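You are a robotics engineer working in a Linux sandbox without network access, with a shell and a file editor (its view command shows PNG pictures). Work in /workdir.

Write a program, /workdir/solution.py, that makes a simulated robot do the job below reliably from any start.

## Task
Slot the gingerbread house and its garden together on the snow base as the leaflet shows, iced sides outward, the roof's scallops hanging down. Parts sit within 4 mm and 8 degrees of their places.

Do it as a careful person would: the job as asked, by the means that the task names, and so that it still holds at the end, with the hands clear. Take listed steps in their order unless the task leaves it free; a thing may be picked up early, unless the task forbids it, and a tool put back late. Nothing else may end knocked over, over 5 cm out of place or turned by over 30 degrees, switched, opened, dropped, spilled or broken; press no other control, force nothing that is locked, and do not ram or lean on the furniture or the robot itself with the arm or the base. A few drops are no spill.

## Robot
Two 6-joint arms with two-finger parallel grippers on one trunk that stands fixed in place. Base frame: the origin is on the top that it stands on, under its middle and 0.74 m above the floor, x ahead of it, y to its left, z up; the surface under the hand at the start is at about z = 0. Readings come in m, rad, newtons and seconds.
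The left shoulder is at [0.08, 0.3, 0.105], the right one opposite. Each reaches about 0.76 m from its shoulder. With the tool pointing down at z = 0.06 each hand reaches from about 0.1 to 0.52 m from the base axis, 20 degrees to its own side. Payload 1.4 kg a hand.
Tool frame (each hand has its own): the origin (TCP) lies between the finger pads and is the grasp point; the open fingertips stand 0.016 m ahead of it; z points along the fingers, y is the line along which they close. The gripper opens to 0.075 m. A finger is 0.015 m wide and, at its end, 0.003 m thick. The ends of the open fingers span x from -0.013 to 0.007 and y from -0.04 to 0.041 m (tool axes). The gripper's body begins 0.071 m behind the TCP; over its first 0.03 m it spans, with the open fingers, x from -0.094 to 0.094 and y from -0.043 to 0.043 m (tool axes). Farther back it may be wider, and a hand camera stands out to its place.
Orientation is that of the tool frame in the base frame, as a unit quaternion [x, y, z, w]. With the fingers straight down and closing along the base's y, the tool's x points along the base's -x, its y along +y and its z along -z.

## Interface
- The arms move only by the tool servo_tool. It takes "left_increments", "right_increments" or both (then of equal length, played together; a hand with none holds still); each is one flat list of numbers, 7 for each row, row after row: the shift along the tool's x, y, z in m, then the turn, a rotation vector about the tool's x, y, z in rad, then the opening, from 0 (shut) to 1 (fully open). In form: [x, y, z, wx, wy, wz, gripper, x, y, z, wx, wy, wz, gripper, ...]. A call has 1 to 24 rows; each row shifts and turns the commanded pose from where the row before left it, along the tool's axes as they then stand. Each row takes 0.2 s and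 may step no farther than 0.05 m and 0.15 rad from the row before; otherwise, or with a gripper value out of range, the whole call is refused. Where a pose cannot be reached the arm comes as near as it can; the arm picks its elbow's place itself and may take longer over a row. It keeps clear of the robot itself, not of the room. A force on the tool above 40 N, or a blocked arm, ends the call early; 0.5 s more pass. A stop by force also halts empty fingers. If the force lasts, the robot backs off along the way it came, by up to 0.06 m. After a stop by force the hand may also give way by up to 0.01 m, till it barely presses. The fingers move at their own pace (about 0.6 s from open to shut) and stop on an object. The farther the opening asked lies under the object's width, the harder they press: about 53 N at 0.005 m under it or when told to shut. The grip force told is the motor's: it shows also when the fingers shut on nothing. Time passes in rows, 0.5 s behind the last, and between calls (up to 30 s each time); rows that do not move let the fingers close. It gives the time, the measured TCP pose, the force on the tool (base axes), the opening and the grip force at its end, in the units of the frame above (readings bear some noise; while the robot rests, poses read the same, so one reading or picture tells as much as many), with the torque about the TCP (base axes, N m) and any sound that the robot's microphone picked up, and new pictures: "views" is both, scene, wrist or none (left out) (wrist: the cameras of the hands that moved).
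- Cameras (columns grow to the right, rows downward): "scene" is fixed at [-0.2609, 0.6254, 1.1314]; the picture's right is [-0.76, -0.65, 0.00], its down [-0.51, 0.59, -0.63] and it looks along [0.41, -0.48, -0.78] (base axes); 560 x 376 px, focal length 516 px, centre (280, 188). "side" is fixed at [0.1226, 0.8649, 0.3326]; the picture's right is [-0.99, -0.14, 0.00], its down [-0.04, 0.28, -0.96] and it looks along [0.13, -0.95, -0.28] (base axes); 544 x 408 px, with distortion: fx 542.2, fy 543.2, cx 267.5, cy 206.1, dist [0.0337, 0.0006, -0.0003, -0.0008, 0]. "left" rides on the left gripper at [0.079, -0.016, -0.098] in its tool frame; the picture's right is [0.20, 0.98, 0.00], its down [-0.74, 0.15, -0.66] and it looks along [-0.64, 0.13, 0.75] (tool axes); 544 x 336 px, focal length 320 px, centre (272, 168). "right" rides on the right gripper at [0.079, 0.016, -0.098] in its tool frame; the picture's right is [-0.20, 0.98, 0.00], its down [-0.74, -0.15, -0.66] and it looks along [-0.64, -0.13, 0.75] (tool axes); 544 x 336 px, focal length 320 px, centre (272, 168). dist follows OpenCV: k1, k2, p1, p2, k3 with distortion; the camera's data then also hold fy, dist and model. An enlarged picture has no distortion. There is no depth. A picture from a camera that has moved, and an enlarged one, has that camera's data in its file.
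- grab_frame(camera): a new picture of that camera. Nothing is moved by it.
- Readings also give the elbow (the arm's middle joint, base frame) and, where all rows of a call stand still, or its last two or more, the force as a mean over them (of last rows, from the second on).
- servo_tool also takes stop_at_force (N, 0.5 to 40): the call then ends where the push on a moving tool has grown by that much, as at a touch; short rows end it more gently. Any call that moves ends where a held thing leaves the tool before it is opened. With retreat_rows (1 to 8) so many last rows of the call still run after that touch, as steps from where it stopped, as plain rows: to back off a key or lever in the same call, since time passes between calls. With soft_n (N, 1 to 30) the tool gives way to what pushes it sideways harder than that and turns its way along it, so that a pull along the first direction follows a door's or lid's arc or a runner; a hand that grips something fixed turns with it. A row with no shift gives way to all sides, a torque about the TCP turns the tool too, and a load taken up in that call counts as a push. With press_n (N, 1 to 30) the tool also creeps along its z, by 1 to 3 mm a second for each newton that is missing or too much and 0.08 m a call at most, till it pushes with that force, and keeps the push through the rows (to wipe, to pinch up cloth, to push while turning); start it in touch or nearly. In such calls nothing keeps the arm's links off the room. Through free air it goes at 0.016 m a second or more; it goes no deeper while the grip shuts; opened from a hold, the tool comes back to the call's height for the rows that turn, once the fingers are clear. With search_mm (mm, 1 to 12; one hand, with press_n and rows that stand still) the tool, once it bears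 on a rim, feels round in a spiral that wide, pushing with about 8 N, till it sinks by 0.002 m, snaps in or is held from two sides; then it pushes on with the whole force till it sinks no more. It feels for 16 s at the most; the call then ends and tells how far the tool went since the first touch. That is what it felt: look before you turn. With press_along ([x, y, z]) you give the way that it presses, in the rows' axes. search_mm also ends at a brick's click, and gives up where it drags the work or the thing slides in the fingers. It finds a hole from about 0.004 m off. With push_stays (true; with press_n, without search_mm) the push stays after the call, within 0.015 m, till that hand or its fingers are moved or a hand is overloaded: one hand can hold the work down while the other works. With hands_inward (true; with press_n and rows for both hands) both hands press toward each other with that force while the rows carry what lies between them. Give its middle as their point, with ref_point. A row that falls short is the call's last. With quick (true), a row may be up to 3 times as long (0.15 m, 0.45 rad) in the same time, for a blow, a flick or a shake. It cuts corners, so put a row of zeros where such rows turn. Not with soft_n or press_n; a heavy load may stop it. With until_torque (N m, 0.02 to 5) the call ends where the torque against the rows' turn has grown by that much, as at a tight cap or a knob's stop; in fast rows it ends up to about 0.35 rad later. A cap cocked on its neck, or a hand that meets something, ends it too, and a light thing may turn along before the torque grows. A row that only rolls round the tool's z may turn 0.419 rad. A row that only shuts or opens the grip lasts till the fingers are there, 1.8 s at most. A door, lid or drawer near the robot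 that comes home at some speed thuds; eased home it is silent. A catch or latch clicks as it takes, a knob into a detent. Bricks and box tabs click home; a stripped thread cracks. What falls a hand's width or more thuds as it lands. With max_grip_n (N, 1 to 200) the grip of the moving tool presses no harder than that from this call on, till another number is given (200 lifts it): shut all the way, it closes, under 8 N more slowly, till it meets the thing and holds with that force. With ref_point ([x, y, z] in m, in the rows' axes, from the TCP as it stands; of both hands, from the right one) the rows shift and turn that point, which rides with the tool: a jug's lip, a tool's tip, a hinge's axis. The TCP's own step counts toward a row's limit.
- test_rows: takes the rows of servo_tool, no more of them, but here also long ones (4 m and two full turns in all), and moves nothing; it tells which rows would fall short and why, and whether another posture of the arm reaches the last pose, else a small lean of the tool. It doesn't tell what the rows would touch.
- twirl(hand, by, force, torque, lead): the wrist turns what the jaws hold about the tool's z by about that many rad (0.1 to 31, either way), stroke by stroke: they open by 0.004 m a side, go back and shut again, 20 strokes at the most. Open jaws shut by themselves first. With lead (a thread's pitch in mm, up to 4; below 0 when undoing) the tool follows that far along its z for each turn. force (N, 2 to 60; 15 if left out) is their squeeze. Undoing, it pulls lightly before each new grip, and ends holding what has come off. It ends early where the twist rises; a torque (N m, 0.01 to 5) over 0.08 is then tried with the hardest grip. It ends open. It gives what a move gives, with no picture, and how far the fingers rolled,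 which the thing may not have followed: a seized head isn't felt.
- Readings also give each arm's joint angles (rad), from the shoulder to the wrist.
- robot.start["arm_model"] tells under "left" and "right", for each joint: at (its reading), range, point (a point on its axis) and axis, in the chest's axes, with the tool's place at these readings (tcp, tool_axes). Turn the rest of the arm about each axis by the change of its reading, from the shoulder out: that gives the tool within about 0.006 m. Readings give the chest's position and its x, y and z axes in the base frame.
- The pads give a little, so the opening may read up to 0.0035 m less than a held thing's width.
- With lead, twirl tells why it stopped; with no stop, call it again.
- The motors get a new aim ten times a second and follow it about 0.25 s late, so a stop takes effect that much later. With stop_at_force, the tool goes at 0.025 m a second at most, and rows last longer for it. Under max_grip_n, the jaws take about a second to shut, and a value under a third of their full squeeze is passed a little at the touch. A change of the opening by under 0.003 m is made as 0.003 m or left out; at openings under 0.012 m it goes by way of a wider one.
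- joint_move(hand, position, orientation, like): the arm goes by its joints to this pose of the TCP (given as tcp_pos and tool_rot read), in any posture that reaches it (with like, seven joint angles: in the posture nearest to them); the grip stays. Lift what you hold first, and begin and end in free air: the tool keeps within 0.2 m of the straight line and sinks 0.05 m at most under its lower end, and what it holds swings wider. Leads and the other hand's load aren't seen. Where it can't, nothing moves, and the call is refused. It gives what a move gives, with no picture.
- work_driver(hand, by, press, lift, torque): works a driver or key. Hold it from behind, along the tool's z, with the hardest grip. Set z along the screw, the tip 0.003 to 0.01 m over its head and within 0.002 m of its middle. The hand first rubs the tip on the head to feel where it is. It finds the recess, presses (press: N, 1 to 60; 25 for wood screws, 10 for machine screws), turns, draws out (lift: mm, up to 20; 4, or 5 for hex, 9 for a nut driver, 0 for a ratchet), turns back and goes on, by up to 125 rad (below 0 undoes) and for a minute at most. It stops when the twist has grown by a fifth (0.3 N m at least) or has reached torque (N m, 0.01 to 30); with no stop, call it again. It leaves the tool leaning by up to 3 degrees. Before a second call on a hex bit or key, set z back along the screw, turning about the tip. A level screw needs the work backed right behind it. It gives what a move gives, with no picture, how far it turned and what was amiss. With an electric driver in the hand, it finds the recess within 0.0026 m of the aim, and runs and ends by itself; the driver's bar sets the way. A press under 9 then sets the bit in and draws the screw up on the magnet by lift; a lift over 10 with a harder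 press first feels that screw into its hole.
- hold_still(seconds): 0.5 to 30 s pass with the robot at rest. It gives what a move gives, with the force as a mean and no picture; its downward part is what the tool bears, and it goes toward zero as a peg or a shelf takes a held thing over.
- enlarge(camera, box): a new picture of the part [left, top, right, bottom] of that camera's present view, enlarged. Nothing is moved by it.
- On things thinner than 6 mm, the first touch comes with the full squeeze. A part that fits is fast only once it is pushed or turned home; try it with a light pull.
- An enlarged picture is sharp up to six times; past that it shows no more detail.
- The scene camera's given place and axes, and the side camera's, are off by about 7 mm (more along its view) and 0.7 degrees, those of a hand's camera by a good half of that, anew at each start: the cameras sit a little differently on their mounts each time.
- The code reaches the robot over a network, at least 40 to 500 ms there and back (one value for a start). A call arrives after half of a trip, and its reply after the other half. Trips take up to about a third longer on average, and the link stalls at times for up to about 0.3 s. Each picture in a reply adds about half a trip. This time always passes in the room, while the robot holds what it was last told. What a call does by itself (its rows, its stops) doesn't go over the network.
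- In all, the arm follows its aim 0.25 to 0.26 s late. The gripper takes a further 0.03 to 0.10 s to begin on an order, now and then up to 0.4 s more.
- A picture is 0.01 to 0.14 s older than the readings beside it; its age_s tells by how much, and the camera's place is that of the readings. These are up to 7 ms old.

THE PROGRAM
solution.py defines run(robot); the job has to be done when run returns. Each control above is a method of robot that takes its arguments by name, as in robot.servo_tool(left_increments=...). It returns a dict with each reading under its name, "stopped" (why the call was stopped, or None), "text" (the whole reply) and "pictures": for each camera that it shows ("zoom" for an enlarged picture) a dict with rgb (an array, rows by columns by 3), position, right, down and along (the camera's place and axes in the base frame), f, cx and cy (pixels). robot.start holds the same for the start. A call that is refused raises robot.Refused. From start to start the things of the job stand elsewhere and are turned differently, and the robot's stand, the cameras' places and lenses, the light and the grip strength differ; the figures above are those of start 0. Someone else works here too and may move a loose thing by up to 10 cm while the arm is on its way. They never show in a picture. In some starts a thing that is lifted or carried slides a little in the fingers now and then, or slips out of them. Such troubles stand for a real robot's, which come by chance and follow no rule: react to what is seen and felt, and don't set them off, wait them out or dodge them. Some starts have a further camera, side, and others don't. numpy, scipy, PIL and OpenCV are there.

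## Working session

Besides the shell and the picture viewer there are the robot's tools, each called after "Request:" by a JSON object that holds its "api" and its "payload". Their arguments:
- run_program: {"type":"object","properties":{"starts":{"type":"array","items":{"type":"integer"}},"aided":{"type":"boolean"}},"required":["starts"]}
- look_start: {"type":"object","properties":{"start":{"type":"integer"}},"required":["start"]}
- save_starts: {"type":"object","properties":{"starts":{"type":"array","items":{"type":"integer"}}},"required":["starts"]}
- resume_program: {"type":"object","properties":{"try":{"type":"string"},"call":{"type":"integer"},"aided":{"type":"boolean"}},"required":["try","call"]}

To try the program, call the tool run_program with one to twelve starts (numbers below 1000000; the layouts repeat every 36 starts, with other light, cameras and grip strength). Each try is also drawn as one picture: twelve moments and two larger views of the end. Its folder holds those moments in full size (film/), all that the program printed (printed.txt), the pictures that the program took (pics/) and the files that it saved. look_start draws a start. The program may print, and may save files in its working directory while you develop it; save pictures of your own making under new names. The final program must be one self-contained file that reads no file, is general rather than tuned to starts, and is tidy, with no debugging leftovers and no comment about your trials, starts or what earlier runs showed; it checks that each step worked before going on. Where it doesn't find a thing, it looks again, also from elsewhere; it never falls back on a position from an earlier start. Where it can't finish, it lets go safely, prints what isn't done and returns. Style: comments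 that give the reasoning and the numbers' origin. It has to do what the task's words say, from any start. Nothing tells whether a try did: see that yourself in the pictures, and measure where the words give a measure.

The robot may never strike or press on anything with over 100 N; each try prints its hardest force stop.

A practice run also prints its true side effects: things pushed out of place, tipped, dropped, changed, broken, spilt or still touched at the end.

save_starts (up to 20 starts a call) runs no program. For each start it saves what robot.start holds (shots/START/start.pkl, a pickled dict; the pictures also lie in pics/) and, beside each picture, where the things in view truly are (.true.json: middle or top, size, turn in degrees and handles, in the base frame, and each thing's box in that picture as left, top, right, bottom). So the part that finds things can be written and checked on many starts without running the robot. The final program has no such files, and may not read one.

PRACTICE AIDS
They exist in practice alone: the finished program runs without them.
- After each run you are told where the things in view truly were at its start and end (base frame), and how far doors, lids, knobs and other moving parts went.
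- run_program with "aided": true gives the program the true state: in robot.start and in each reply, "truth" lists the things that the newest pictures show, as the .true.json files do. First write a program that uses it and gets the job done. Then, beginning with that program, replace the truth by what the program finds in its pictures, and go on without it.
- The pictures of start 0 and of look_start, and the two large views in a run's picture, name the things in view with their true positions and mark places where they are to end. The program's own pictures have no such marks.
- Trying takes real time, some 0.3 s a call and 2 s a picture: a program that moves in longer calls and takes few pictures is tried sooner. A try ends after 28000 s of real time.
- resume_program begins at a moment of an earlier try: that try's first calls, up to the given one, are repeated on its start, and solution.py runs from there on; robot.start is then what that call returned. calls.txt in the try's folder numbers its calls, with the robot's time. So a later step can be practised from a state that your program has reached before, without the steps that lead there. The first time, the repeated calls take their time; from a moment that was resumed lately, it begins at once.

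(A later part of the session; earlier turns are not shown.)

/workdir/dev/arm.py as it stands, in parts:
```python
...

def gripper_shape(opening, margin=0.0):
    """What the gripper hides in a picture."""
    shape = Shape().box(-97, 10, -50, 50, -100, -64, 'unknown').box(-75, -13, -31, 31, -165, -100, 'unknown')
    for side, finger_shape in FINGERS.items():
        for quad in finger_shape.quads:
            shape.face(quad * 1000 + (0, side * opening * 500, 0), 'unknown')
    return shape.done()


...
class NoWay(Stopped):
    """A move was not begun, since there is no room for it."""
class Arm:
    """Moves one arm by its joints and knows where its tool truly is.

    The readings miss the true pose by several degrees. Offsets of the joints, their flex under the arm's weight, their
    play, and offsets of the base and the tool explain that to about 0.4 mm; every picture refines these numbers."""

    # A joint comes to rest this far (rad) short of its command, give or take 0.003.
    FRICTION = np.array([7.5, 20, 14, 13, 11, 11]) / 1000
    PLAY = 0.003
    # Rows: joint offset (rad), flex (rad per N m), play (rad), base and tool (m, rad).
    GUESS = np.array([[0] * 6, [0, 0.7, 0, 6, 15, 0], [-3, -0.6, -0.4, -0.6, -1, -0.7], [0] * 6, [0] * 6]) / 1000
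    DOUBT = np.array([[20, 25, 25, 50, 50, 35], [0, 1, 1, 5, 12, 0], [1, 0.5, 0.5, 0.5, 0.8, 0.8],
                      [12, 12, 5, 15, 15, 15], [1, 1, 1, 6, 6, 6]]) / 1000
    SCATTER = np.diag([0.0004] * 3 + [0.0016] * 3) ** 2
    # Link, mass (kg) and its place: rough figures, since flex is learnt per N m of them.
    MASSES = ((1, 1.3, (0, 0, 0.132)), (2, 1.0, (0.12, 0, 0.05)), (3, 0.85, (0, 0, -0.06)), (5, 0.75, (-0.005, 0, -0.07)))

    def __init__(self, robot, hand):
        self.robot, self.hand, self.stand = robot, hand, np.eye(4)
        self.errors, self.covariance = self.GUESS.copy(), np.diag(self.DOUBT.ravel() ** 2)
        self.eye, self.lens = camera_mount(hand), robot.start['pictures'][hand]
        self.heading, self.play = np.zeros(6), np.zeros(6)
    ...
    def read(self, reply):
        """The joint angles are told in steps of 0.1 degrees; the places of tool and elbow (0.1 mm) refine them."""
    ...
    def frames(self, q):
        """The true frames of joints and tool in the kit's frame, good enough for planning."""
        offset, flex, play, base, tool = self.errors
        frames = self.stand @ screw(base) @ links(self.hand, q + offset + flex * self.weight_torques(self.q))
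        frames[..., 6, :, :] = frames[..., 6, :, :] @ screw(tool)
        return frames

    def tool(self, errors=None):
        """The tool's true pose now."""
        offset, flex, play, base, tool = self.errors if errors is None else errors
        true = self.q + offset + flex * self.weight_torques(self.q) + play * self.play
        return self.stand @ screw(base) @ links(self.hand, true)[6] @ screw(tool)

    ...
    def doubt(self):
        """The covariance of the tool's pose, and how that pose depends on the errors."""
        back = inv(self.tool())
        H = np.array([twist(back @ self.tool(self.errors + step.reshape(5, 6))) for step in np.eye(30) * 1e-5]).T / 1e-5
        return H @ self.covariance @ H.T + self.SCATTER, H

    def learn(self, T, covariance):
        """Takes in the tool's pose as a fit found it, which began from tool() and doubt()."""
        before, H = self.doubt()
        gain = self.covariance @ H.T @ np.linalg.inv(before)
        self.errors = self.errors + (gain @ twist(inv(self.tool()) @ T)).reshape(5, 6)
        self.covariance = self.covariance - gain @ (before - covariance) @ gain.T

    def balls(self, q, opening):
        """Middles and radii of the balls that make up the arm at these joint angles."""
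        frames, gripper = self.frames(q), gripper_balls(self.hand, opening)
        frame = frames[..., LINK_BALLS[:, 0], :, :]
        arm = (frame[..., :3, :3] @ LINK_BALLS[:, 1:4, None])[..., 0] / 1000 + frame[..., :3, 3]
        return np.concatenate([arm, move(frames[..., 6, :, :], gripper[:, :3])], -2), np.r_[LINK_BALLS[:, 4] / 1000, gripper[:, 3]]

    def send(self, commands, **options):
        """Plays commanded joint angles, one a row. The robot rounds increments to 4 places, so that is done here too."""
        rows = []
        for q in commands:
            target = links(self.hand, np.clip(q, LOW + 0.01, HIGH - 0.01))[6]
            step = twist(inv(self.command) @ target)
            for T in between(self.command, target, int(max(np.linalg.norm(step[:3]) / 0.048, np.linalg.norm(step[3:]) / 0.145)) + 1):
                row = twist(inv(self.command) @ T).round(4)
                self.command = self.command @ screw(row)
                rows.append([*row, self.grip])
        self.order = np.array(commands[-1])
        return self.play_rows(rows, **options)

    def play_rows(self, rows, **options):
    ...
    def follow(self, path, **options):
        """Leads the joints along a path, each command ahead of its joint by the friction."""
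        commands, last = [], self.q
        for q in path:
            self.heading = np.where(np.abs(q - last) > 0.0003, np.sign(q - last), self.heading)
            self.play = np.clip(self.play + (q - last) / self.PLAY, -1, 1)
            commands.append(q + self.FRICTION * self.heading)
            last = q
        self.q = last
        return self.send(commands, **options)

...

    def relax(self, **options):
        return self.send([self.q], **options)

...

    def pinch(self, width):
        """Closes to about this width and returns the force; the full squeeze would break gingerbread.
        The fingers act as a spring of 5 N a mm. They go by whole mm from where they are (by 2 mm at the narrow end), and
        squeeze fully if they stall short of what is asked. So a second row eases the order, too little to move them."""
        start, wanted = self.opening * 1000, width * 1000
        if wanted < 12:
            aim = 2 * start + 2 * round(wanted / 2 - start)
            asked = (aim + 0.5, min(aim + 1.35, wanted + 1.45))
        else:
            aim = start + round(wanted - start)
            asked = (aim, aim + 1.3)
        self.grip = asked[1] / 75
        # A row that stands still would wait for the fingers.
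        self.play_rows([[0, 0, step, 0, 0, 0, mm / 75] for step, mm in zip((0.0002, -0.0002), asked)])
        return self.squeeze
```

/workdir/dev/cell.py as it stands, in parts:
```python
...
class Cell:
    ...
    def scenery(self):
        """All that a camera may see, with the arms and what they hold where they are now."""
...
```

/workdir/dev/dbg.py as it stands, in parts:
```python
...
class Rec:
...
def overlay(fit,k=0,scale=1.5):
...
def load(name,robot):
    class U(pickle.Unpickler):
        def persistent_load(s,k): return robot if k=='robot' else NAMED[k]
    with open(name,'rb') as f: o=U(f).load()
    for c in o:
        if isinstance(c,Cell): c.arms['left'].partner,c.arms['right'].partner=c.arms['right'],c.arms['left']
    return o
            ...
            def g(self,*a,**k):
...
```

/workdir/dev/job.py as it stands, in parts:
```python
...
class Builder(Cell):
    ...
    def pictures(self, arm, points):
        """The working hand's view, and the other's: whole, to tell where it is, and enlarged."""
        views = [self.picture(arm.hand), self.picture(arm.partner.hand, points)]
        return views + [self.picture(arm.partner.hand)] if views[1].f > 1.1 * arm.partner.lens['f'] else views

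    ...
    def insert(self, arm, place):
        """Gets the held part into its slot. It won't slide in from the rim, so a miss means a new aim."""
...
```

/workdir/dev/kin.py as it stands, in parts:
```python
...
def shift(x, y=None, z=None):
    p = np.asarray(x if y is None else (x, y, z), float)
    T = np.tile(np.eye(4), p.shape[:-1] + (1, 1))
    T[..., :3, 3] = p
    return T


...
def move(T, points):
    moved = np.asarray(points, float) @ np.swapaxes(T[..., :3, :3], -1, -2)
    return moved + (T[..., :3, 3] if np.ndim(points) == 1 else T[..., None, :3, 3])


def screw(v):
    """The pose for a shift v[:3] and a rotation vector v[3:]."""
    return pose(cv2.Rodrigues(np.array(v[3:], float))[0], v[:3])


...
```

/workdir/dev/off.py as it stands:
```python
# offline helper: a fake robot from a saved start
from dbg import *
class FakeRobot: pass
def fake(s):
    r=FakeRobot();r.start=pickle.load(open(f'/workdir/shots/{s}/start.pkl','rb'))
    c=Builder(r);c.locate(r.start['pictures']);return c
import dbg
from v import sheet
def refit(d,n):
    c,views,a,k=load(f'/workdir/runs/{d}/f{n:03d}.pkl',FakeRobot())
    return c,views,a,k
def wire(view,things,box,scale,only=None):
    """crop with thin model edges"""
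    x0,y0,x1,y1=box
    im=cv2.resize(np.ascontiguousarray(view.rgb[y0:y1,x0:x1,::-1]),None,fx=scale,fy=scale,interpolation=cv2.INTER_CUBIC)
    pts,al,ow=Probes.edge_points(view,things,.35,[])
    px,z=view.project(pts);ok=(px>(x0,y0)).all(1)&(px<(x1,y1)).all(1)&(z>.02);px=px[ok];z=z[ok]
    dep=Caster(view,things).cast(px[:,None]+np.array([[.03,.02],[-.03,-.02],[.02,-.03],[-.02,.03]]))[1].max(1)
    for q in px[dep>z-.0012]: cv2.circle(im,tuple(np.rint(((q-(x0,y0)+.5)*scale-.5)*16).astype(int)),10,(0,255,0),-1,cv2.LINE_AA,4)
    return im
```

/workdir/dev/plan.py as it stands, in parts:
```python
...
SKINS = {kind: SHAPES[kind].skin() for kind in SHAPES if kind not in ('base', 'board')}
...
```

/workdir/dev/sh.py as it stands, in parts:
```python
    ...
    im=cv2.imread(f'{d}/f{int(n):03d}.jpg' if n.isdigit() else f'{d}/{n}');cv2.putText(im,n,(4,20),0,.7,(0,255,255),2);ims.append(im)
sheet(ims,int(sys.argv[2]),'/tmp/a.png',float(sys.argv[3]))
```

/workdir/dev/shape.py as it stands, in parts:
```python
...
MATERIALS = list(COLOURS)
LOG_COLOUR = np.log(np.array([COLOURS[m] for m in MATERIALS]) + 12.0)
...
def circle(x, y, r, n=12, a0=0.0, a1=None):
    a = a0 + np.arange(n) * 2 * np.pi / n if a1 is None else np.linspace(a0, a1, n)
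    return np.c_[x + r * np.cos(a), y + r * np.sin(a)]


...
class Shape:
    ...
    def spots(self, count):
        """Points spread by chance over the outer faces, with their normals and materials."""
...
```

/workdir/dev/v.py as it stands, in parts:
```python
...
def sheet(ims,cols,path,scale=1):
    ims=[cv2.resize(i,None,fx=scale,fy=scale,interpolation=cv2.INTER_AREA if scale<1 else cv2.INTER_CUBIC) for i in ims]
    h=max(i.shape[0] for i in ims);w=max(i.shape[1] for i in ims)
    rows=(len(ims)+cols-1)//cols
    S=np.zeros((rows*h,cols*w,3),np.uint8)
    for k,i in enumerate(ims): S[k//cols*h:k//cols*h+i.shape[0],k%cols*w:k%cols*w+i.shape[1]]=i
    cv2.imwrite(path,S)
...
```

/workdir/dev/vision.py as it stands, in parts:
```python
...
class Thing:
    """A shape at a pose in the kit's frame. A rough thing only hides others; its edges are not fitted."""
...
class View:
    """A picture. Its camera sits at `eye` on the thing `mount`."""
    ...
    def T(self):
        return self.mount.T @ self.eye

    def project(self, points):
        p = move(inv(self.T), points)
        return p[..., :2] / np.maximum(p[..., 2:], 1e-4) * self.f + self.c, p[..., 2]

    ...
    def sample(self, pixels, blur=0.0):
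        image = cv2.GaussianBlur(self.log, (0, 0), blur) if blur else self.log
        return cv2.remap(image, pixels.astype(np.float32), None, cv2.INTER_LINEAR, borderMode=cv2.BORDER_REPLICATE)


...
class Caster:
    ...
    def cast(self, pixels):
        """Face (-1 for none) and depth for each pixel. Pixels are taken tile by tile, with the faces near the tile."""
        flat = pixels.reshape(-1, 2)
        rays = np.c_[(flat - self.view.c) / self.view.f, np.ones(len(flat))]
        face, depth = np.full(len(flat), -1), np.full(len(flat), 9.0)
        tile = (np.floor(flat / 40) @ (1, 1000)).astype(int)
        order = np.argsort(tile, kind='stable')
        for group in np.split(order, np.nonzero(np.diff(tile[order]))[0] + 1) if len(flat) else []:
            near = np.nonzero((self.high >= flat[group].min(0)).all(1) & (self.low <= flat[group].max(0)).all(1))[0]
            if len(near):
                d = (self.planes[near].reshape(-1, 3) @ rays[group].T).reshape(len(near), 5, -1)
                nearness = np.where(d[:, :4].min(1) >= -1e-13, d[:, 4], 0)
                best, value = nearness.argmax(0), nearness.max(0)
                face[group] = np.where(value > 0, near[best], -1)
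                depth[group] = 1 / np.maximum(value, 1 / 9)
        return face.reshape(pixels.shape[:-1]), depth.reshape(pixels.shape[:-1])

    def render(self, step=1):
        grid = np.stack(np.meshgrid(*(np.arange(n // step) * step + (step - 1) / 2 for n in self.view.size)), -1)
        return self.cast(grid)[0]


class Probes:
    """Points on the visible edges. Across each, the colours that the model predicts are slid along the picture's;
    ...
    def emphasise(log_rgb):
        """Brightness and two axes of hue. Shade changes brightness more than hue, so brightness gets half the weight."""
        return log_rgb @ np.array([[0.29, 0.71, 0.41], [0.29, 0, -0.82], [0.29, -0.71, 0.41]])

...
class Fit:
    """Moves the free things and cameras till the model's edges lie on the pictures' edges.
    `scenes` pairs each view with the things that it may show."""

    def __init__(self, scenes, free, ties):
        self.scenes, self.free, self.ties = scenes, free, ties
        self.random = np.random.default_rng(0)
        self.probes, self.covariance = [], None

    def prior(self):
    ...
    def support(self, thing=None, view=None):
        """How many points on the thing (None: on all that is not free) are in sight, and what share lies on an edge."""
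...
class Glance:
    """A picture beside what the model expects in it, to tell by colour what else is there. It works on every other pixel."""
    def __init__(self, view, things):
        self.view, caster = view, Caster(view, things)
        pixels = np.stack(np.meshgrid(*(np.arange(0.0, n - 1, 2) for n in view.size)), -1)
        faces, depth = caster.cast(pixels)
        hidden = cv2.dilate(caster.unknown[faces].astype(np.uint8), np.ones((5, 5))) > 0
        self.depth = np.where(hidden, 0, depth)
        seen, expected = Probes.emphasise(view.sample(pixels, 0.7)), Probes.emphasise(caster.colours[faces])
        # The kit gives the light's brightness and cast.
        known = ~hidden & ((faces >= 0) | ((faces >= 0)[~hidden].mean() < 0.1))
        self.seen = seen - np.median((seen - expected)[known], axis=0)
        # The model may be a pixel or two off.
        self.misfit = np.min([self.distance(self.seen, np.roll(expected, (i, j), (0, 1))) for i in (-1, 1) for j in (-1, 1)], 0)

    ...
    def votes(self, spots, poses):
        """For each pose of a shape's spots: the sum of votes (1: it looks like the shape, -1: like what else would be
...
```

```bash
cd /workdir/dev; cat > /tmp/t4.py <<'EOF'
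import sys; sys.path.insert(0,'/workdir/dev')
from off import *
import glob
np.set_printoptions(precision=2,suppress=True,linewidth=200)
for d in ('037','038','039','040','041','045','046'):
    for f in sorted(glob.glob(f'/workdir/runs/{d}_start4/f*.pkl')):
        try: c,views,a,k=load(f,FakeRobot())
        except Exception as e: continue
        if not a or not a[0]: continue
        tie=a[0][0];held=any(x.held for x in c.arms.values())
        if held or tie.thing.name not in SKINS: continue
        part=tie.thing
        fit=c.fit(views,*a,**k)
        gl=[Glance(v,[t for t in c.scenery() if t is not part]) for v in views]
        sp=part.shape.spots(200)
        P=np.array([part.T]+[shift(*x)@part.T for x in ((.015,0,0),(-.015,0,0),(0,.03,0),(0,-.03,0))])
        v=np.array([g.votes(sp,P) for g in gl]).sum(0)
        print(d,f[-7:-4],'see ' if len(views)==1 else 'insp',part.name,'sup %d %.2f'%fit.support(part),'w %.2f'%v[1,0],v[0]/(v[1]+.05))
EOF
python3 /tmp/t4.py
```

```text
037 001 see  wall sup 88 0.59 w 0.20 [ 0.7  -0.55 -0.38  0.62  0.42]
037 002 see  wall sup 155 0.79 w 0.21 [ 0.57 -0.41 -0.01  0.43  0.41]
037 008 insp wall sup 514 0.52 w 1.43 [0.85 0.76 0.81 0.5  0.21]
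037 009 see  wall sup 105 0.84 w 0.27 [ 0.55 -0.37 -0.13  0.52  0.47]
037 010 see  wall sup 156 0.65 w 0.30 [ 0.54 -0.03 -0.22  0.42  0.42]
037 019 insp wall sup 563 0.68 w 1.90 [0.51 0.37 0.36 0.2  0.09]
038 001 see  window sup 133 0.71 w 0.31 [ 0.56 -0.14 -0.57  0.6   0.03]
038 002 see  window sup 172 0.43 w 0.30 [ 0.46  0.27 -0.46  0.48  0.13]
038 008 insp window sup 168 0.82 w 0.35 [ 0.58 -0.07 -0.64  0.53  0.37]
038 009 see  window sup 83 0.19 w 0.25 [ 0.38 -0.13 -0.18  0.35  0.16]
038 010 see  window sup 142 0.45 w 0.26 [ 0.47  0.03 -0.32  0.39  0.36]
039 008 insp window sup 299 0.66 w 0.78 [0.68 0.49 0.27 0.31 0.36]
039 009 see  door sup 127 0.76 w 0.29 [ 0.49 -0.18 -0.49  0.47  0.34]
039 010 see  door sup 144 0.05 w 0.31 [ 0.5  -0.12 -0.51  0.3   0.07]
039 019 insp door sup 583 0.60 w 1.75 [0.3  0.19 0.2  0.09 0.15]
039 020 see  roof sup 124 0.67 w 0.21 [ 0.66 -0.59 -0.81  0.67  0.4 ]
039 021 see  roof sup 100 0.93 w 0.25 [ 0.44 -0.5  -0.3   0.39  0.51]
040 001 see  roof sup 118 0.73 w 0.22 [ 0.67 -0.6  -0.79  0.64  0.48]
040 002 see  roof sup 118 0.81 w 0.24 [ 0.42 -0.5  -0.29  0.42  0.51]
040 008 insp roof sup 95 0.54 w 0.23 [ 0.65 -0.59 -0.74  0.6   0.47]
040 009 see  roof sup 90 0.07 w 0.18 [ 0.24  0.17 -0.16  0.12  0.18]
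041 001 see  roof sup 90 0.10 w 0.16 [ 0.23  0.11 -0.19  0.13  0.12]
041 002 see  roof sup 80 0.07 w 0.24 [ 0.01  0.1  -0.11  0.03  0.11]
041 007 insp roof sup 560 0.49 w 1.70 [ 0.22  0.14  0.08 -0.03  0.09]
041 008 see  roof sup 90 0.74 w 0.25 [ 0.45 -0.25 -0.48  0.39  0.35]
041 009 see  roof sup 90 0.89 w 0.26 [ 0.34  0.07 -0.28  0.36  0.3 ]
041 014 insp roof sup 567 0.40 w 1.75 [ 0.16  0.07  0.01 -0.07 -0.1 ]
041 015 see  ridge sup 497 0.66 w 0.61 [ 0.68  0.37  0.08 -0.43 -0.57]
041 016 see  ridge sup 492 0.64 w 0.61 [ 0.53  0.31  0.17 -0.48 -0.58]
041 023 insp ridge sup 936 0.39 w 1.46 [ 0.15 -0.02 -0.   -0.12 -0.28]
045 001 see  gumdrop sup 70 0.34 w 1.00 [ 0.63 -0.41 -0.28 -0.9  -0.94]
045 002 see  gumdrop sup 79 0.24 w 0.97 [ 0.51 -0.15 -0.19 -0.76 -0.93]
045 007 insp gumdrop sup 97 0.36 w 2.60 [ 0.45 -0.52 -0.61 -0.84 -0.69]
045 008 see  gumdrop sup 13 0.92 w 0.30 [ 0.52  0.06 -0.15 -0.93  0.  ]
045 009 see  gumdrop sup 31 0.39 w 0.51 [ 0.07  0.25  0.15 -0.94  0.  ]
045 014 insp gumdrop sup 117 0.33 w 2.34 [ 0.52 -0.38 -0.61 -0.92 -0.95]
045 015 see  chimney sup 83 0.27 w 0.29 [ 0.34 -0.14  0.28 -0.8  -0.67]
045 016 see  chimney sup 66 0.24 w 0.15 [-0.68 -0.4  -0.08 -0.48 -0.7 ]
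045 021 insp chimney sup 246 0.36 w 2.38 [ 0.57  0.4   0.44 -0.19  0.17]
045 022 see  stick sup 37 0.51 w 0.50 [ 0.56 -0.43 -0.29 -0.64 -0.58]
045 023 see  stick sup 46 0.39 w 0.60 [ 0.37 -0.32  0.02 -0.68  0.  ]
046 001 see  stick sup 35 0.69 w 0.49 [ 0.57 -0.43 -0.32 -0.64 -0.59]
046 002 see  stick sup 46 0.61 w 0.59 [ 0.36 -0.39  0.04 -0.67 -0.12]
046 008 insp stick sup 59 0.31 w 0.88 [-0.17  0.    0.23  0.09 -0.12]
046 009 see  stick sup 35 0.77 w 0.48 [ 0.52 -0.46 -0.19 -0.69 -0.39]
046 010 see  stick sup 43 0.30 w 0.59 [ 0.39 -0.34  0.07 -0.73  0.  ]
046 016 insp stick sup 155 0.73 w 2.15 [ 0.12 -0.23  0.07 -0.14 -0.04]
046 017 see  tree sup 87 0.67 w 0.56 [ 0.66 -0.79 -0.65  0.06  0.03]
046 018 see  tree sup 99 0.48 w 0.58 [ 0.64 -0.73 -0.48  0.15 -0.07]
046 024 insp tree sup 622 0.07 w 3.17 [ 0.28  0.02  0.29 -0.48  0.07]
046 025 see  man sup 111 0.50 w 0.40 [ 0.66 -0.67 -0.67 -0.05  0.38]
046 026 see  man sup 145 0.48 w 0.41 [ 0.33 -0.56 -0.38 -0.17  0.12]
046 032 insp man sup 465 0.38 w 2.52 [ 0.68  0.63  0.26  0.09 -0.15]
046 033 see  fence sup 58 0.57 w 0.35 [ 0.57 -0.51 -0.58  0.54  0.44]
046 034 see  fence sup 76 0.42 w 0.41 [ 0.03 -0.65 -0.47 -0.11  0.07]
046 040 insp fence sup 441 0.36 w 2.78 [ 0.7   0.42  0.12 -0.04  0.42]
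046 041 see  fence sup 105 0.55 w 0.41 [ 0.68 -0.3  -0.44  0.45  0.38]
046 042 see  fence sup 119 0.46 w 0.41 [ 0.2  -0.36 -0.47  0.03  0.27]
046 048 insp fence sup 495 0.53 w 2.70 [0.64 0.43 0.41 0.25 0.29]
```

```bash
cd /workdir/dev; python3 - <<'EOF'
from off import *
ims=[]
for d,n in (('039',10),('040',9),('041',2),('038',9),('045',16),('045',9),('046',34),('046',2)):
    c,views,a,k=refit(d+'_start4',n);f=c.fit(views,*a,**k)
    im=dbg.overlay(f,0,1.5)[:400,200:620].copy();cv2.putText(im,f'{d}/{n}',(4,20),0,.7,(0,255,255),2);ims.append(im)
sheet(ims,4,'/tmp/a.png',0.9)
EOF
```

```text
(no output)
```

View /tmp/a.png

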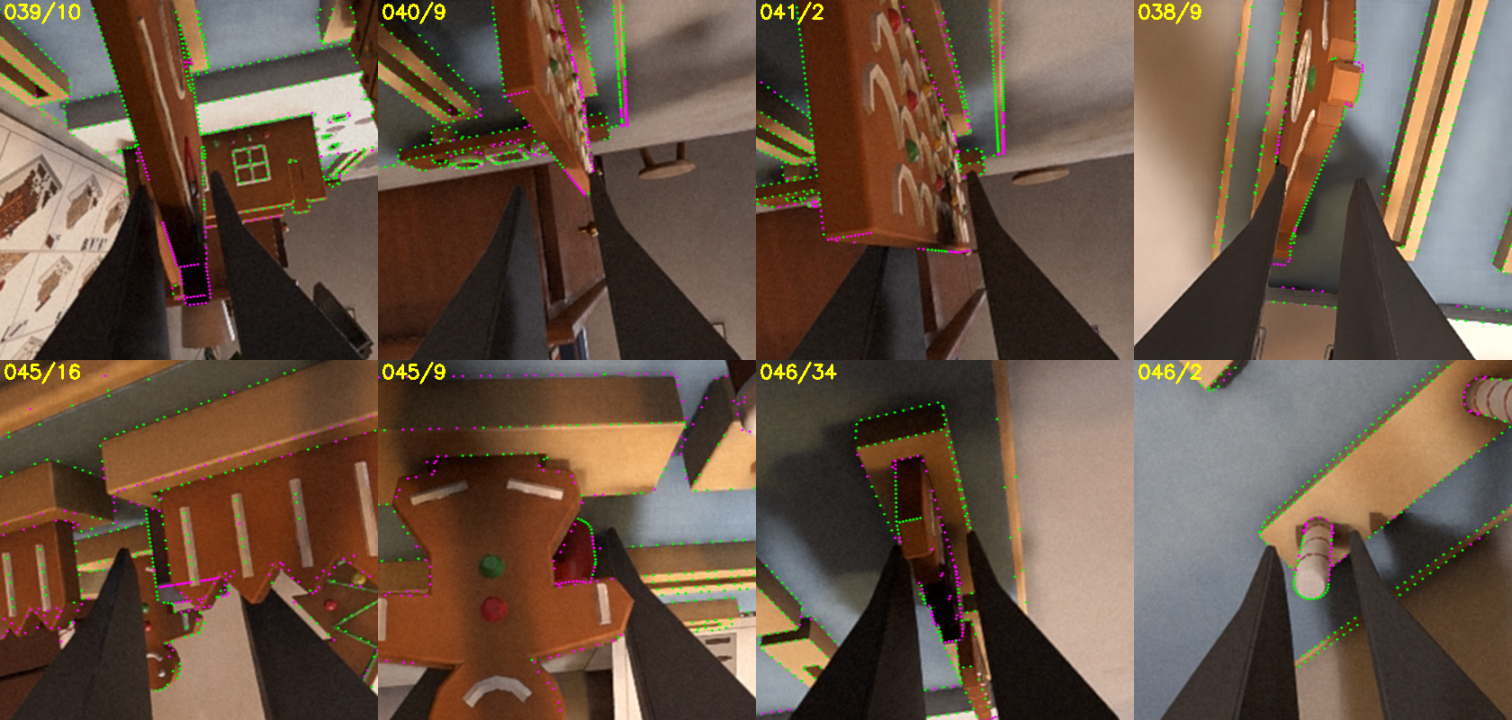

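```bash
cd /workdir/dev; cat > /tmp/t5.py <<'EOF'
import sys; sys.path.insert(0,'/workdir/dev')
from off import *
np.set_printoptions(precision=2,suppress=True,linewidth=200)
for red,coc in (((185,30,35),(85,40,28)),((170,52,50),(105,57,39)),((150,35,35),(90,48,32)),((130,30,30),(75,40,28)),((110,25,25),(60,32,22))):
    LOG_COLOUR[MATERIALS.index('red')]=np.log(np.array(red)+12.);LOG_COLOUR[MATERIALS.index('cocoa')]=np.log(np.array(coc)+12.)
    R={'gumdrop':[],'chimney':[]}
    for n in range(1,22):
        c,views,a,k=refit('045_start4',n)
        held=[x.held for x in c.arms.values() if x.held];part=held[0] if held else a[0][0].thing
        R[part.name].append(c.fit(views,*a,**k).support(part)[1])
    print(red,coc,{k:(round(np.mean(v),2),np.array(v)) for k,v in R.items()})
EOF
python3 /tmp/t5.py
```

```text
(185, 30, 35) (85, 40, 28) {'gumdrop': (np.float64(0.5), array([0.33, 0.28, 0.23, 0.65, 0.54, 0.64, 0.6 , 0.85, 0.47, 0.32, 0.65, 0.64, 0.29, 0.56])), 'chimney': (np.float64(0.51), array([0.48, 0.38, 0.8 , 0.44, 0.44, 0.48, 0.54]))}
(170, 52, 50) (105, 57, 39) {'gumdrop': (np.float64(0.54), array([0.34, 0.35, 0.23, 0.63, 0.6 , 0.67, 0.63, 0.85, 0.45, 0.27, 0.71, 0.72, 0.59, 0.6 ])), 'chimney': (np.float64(0.53), array([0.45, 0.41, 0.77, 0.5 , 0.47, 0.53, 0.57]))}
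(150, 35, 35) (90, 48, 32) {'gumdrop': (np.float64(0.54), array([0.33, 0.29, 0.23, 0.65, 0.61, 0.59, 0.66, 0.85, 0.47, 0.27, 0.69, 0.68, 0.6 , 0.61])), 'chimney': (np.float64(0.52), array([0.48, 0.41, 0.75, 0.47, 0.46, 0.52, 0.57]))}
(130, 30, 30) (75, 40, 28) {'gumdrop': (np.float64(0.49), array([0.33, 0.29, 0.23, 0.64, 0.61, 0.58, 0.34, 0.85, 0.45, 0.27, 0.7 , 0.68, 0.29, 0.61])), 'chimney': (np.float64(0.52), array([0.49, 0.41, 0.74, 0.47, 0.47, 0.52, 0.57]))}
(110, 25, 25) (60, 32, 22) {'gumdrop': (np.float64(0.49), array([0.33, 0.27, 0.23, 0.64, 0.57, 0.54, 0.34, 0.85, 0.52, 0.32, 0.7 , 0.68, 0.25, 0.63])), 'chimney': (np.float64(0.54), array([0.51, 0.5 , 0.74, 0.48, 0.48, 0.52, 0.55]))}
```

```bash
cd /workdir/dev; python3 - <<'EOF'
import re
# ---- vision
s=open('vision.py').read()
s=s.replace('''    def project(self, points):''','''    def fix(self):
        """Takes the camera off its mount, so that the picture stays good when the arm has gone on."""
        self.mount, self.eye = Thing('camera', None, self.T), np.eye(4)
        return self

    def project(self, points):''')
s=s.replace('''    def render(self, step=1):
        grid = np.stack(np.meshgrid(*(np.arange(n // step) * step + (step - 1) / 2 for n in self.view.size)), -1)
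        return self.cast(grid)[0]
''','').replace("pixels.shape[:-1])\n\n\n\nclass","pixels.shape[:-1])\n\n\nclass")
a=s.index("        seen, expected = Probes.emphasise(view.sample(pixels, 0.7))")
s=s[:a]+'''        seen, self.expected = Probes.emphasise(view.sample(pixels, 0.7)), Probes.emphasise(caster.colours[faces])
        # The kit, or the table where little of the kit shows, gives the light's brightness and cast.
        known = ~hidden & ((faces >= 0) | (((faces >= 0) & ~hidden).mean() < 0.08))
        self.seen = seen - (np.median((seen - self.expected)[known], axis=0) if known.any() else 0)
        # The model may be a pixel or two off.
        self.misfit = np.min([self.distance(self.seen, np.roll(self.expected, (i, j), (0, 1))) for i in (-1, 1) for j in (-1, 1)], 0)

    @staticmethod
    def distance(seen, colour):
        """A squared distance of colours. Shade and gloss change a colour's brightness and purity much, its hue little."""
        hue, brighter = colour[..., 1:] @ (1, 1j) + 1e-6, (seen - colour)[..., 0]
        off = (seen - colour)[..., 1:] @ (1, 1j) * np.abs(hue) / hue
        return (brighter / np.where(brighter > 0, 0.45, 0.7)) ** 2 + (off.real / (0.13 + 0.12 * np.abs(hue))) ** 2 + (off.imag / 0.06) ** 2

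    def votes(self, spots, poses):
        """For each pose of a shape's spots: the sum of votes (1: it looks like the shape, -1: like what else would be
        there) and their weight, which is about 1 for a shape in full view against another colour."""
        points, normals, materials = spots
        world = move(poses, points)
        px, z = self.view.project(world)
        column, row = np.moveaxis(np.rint(np.clip(px, -2, self.view.size) / 2).astype(int), -1, 0)
        inside = (row >= 0) & (row < len(self.depth)) & (column >= 0) & (column < self.depth.shape[1]) & (z > 0.03)
        pixel = row * inside, column * inside
        sight = self.view.T[:3, 3] - world
        facing = (normals @ np.swapaxes(poses[..., :3, :3], -1, -2) * sight).sum(-1) / np.linalg.norm(sight, axis=-1)
        matt, glossy = (Probes.emphasise(np.log(0.8 * np.exp(LOG_COLOUR[materials]) + white)) for white in (0, 40))
        weight = 4 * np.maximum(facing, 0) * (inside & (z < self.depth[pixel] + 0.004))
        weight *= np.minimum(self.distance(self.expected[pixel], matt) / 3, 1)
        own = np.minimum(self.distance(self.seen[pixel], matt), self.distance(self.seen[pixel], glossy))
        return (weight * np.tanh((np.minimum(self.misfit[pixel], 9) - own) / 3)).mean(-1), weight.mean(-1)


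def vote(glances, spots, poses, caution):
    """The mean vote of several pictures. `caution` is the weight of a vote of 0 that counts with them."""
    votes, weight = np.sum([glance.votes(spots, poses) for glance in glances], 0)
    return votes / (weight + caution)
'''
open('vision.py','w').write(s)

# ---- arm
s=open('arm.py').read()
s=s.replace('''    # Rows: joint offset (rad), flex (rad per N m), play (rad), base and tool (m, rad).
    GUESS = np.array([[0] * 6, [0, 0.7, 0, 6, 15, 0], [-3, -0.6, -0.4, -0.6, -1, -0.7], [0] * 6, [0] * 6]) / 1000''',
'''    # Rows: joint offset (rad), flex (rad per N m), play (rad), base, tool, and the tool's rest in this posture (m, rad).
    GUESS = np.array([[0] * 6, [0, 0.7, 0, 6, 15, 0], [-3, -0.6, -0.4, -0.6, -1, -0.7], [0] * 6, [0] * 6, [0] * 6]) / 1000''')
s=s.replace("[1, 1, 1, 6, 6, 6]]) / 1000\n    SCATTER = np.diag([0.0004] * 3 + [0.0016] * 3) ** 2","[1, 1, 1, 6, 6, 6], [0.5, 0.5, 0.5, 2.5, 2.5, 2.5]]) / 1000\n    SCATTER = np.diag([0.0003] * 3 + [0.0013] * 3) ** 2")
s=s.replace("offset, flex, play, base, tool = self.errors if errors is None else errors","offset, flex, play, base, tool, local = self.errors if errors is None else errors")
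s=s.replace("offset, flex, play, base, tool = self.errors\n","offset, flex, play, base, tool, local = self.errors\n")
s=s.replace("screw(tool)","screw(tool + local)")
s=s.replace("step.reshape(5, 6))) for step in np.eye(30)","step.reshape(6, 6))) for step in np.eye(36)").replace("T)).reshape(5, 6)","T)).reshape(6, 6)")
s=s.replace('''    def balls(self, q, opening):''','''    def forget(self):
        """What was left over in the last posture tells nothing of the next; the rest may have drifted a little."""
        self.errors[5] = self.covariance[30:] = self.covariance[:, 30:] = 0
        self.covariance += np.diag((self.DOUBT * np.c_[[0.004] * 5 + [1]]).ravel() ** 2)

    def balls(self, q, opening):''')
s=s.replace('''        commands, last = [], self.q
''','''        commands, last = [], self.q
        if np.abs(path[-1] - last).max() > 0.25:
            self.forget()
''')
s=s.replace('''        rows = []
        for q in commands:
''','''        if np.isnan(commands).any():
            raise NoWay('out of reach')
        rows = []
        for q in commands:
''')
a=s.index("    def pinch(self, width):")
s=s[:a]+'''    def pinch(self, width, squeeze):
        """Closes to about `squeeze` under a thing's width and returns the force; the full grip would break gingerbread.
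        The fingers act as a spring of 5 N a mm. They go by whole mm from where they are (by 2 mm at the narrow end), and
        squeeze fully if they stall short of what is asked. So a second row eases the order, too little to move them."""
        start, wanted = self.opening * 1000, (width - squeeze) * 1000
        if wanted < 12:
            aim = 2 * start + 2 * round(wanted / 2 - start)
            asked = (aim + 0.5, min(aim + 1.35, width * 1000 + 0.3))
        else:
            aim = start + round(wanted - start)
            asked = (aim, aim + 1.3)
        self.grip = asked[1] / 75
        # A row that stands still would wait for the fingers.
        self.play_rows([[0, 0, step, 0, 0, 0, mm / 75] for step, mm in zip((0.0002, -0.0002), asked)])
        return self.squeeze
'''
s=s.replace(", **options)",")").replace("(self, **options)","(self)").replace("def gripper_shape(opening, margin=0.0)","def gripper_shape(opening)")
open('arm.py','w').write(s)
EOF
grep -n "options" arm.py; python3 - <<'EOF'
import sys; sys.path.insert(0,'/workdir/dev')
from off import *
c=fake(0);pic=c.robot.start['pictures']
ims=[]
for name,box in (('scene',(300,0,560,260)),('side',(130,0,544,300))):
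    v=View(pic[name],c.cameras[name]);x0,y0,x1,y1=box;sc=2.2
    im=cv2.resize(np.ascontiguousarray(np.clip((v.rgb[y0:y1,x0:x1,::-1]/255.)**.6*255,0,255).astype(np.uint8)),None,fx=sc,fy=sc)
    for y,col in ((-.545,(0,255,0)),(-.495,(0,255,255))):
        for x in np.arange(-.1,.51,.1):
            for z in (0,.1,.2,.3,.4):
                p=(v.project(np.array([x,y,z]))[0]-(x0,y0))*sc;cv2.circle(im,tuple(p.astype(int)),3,col,-1)
                if z==0 and y<-.5: cv2.putText(im,'%.1f'%x,tuple(p.astype(int)),0,.5,col,1)
    ims.append(im)
sheet(ims,2,'/tmp/a.png',1)
EOF
```

```text
(no output)
```

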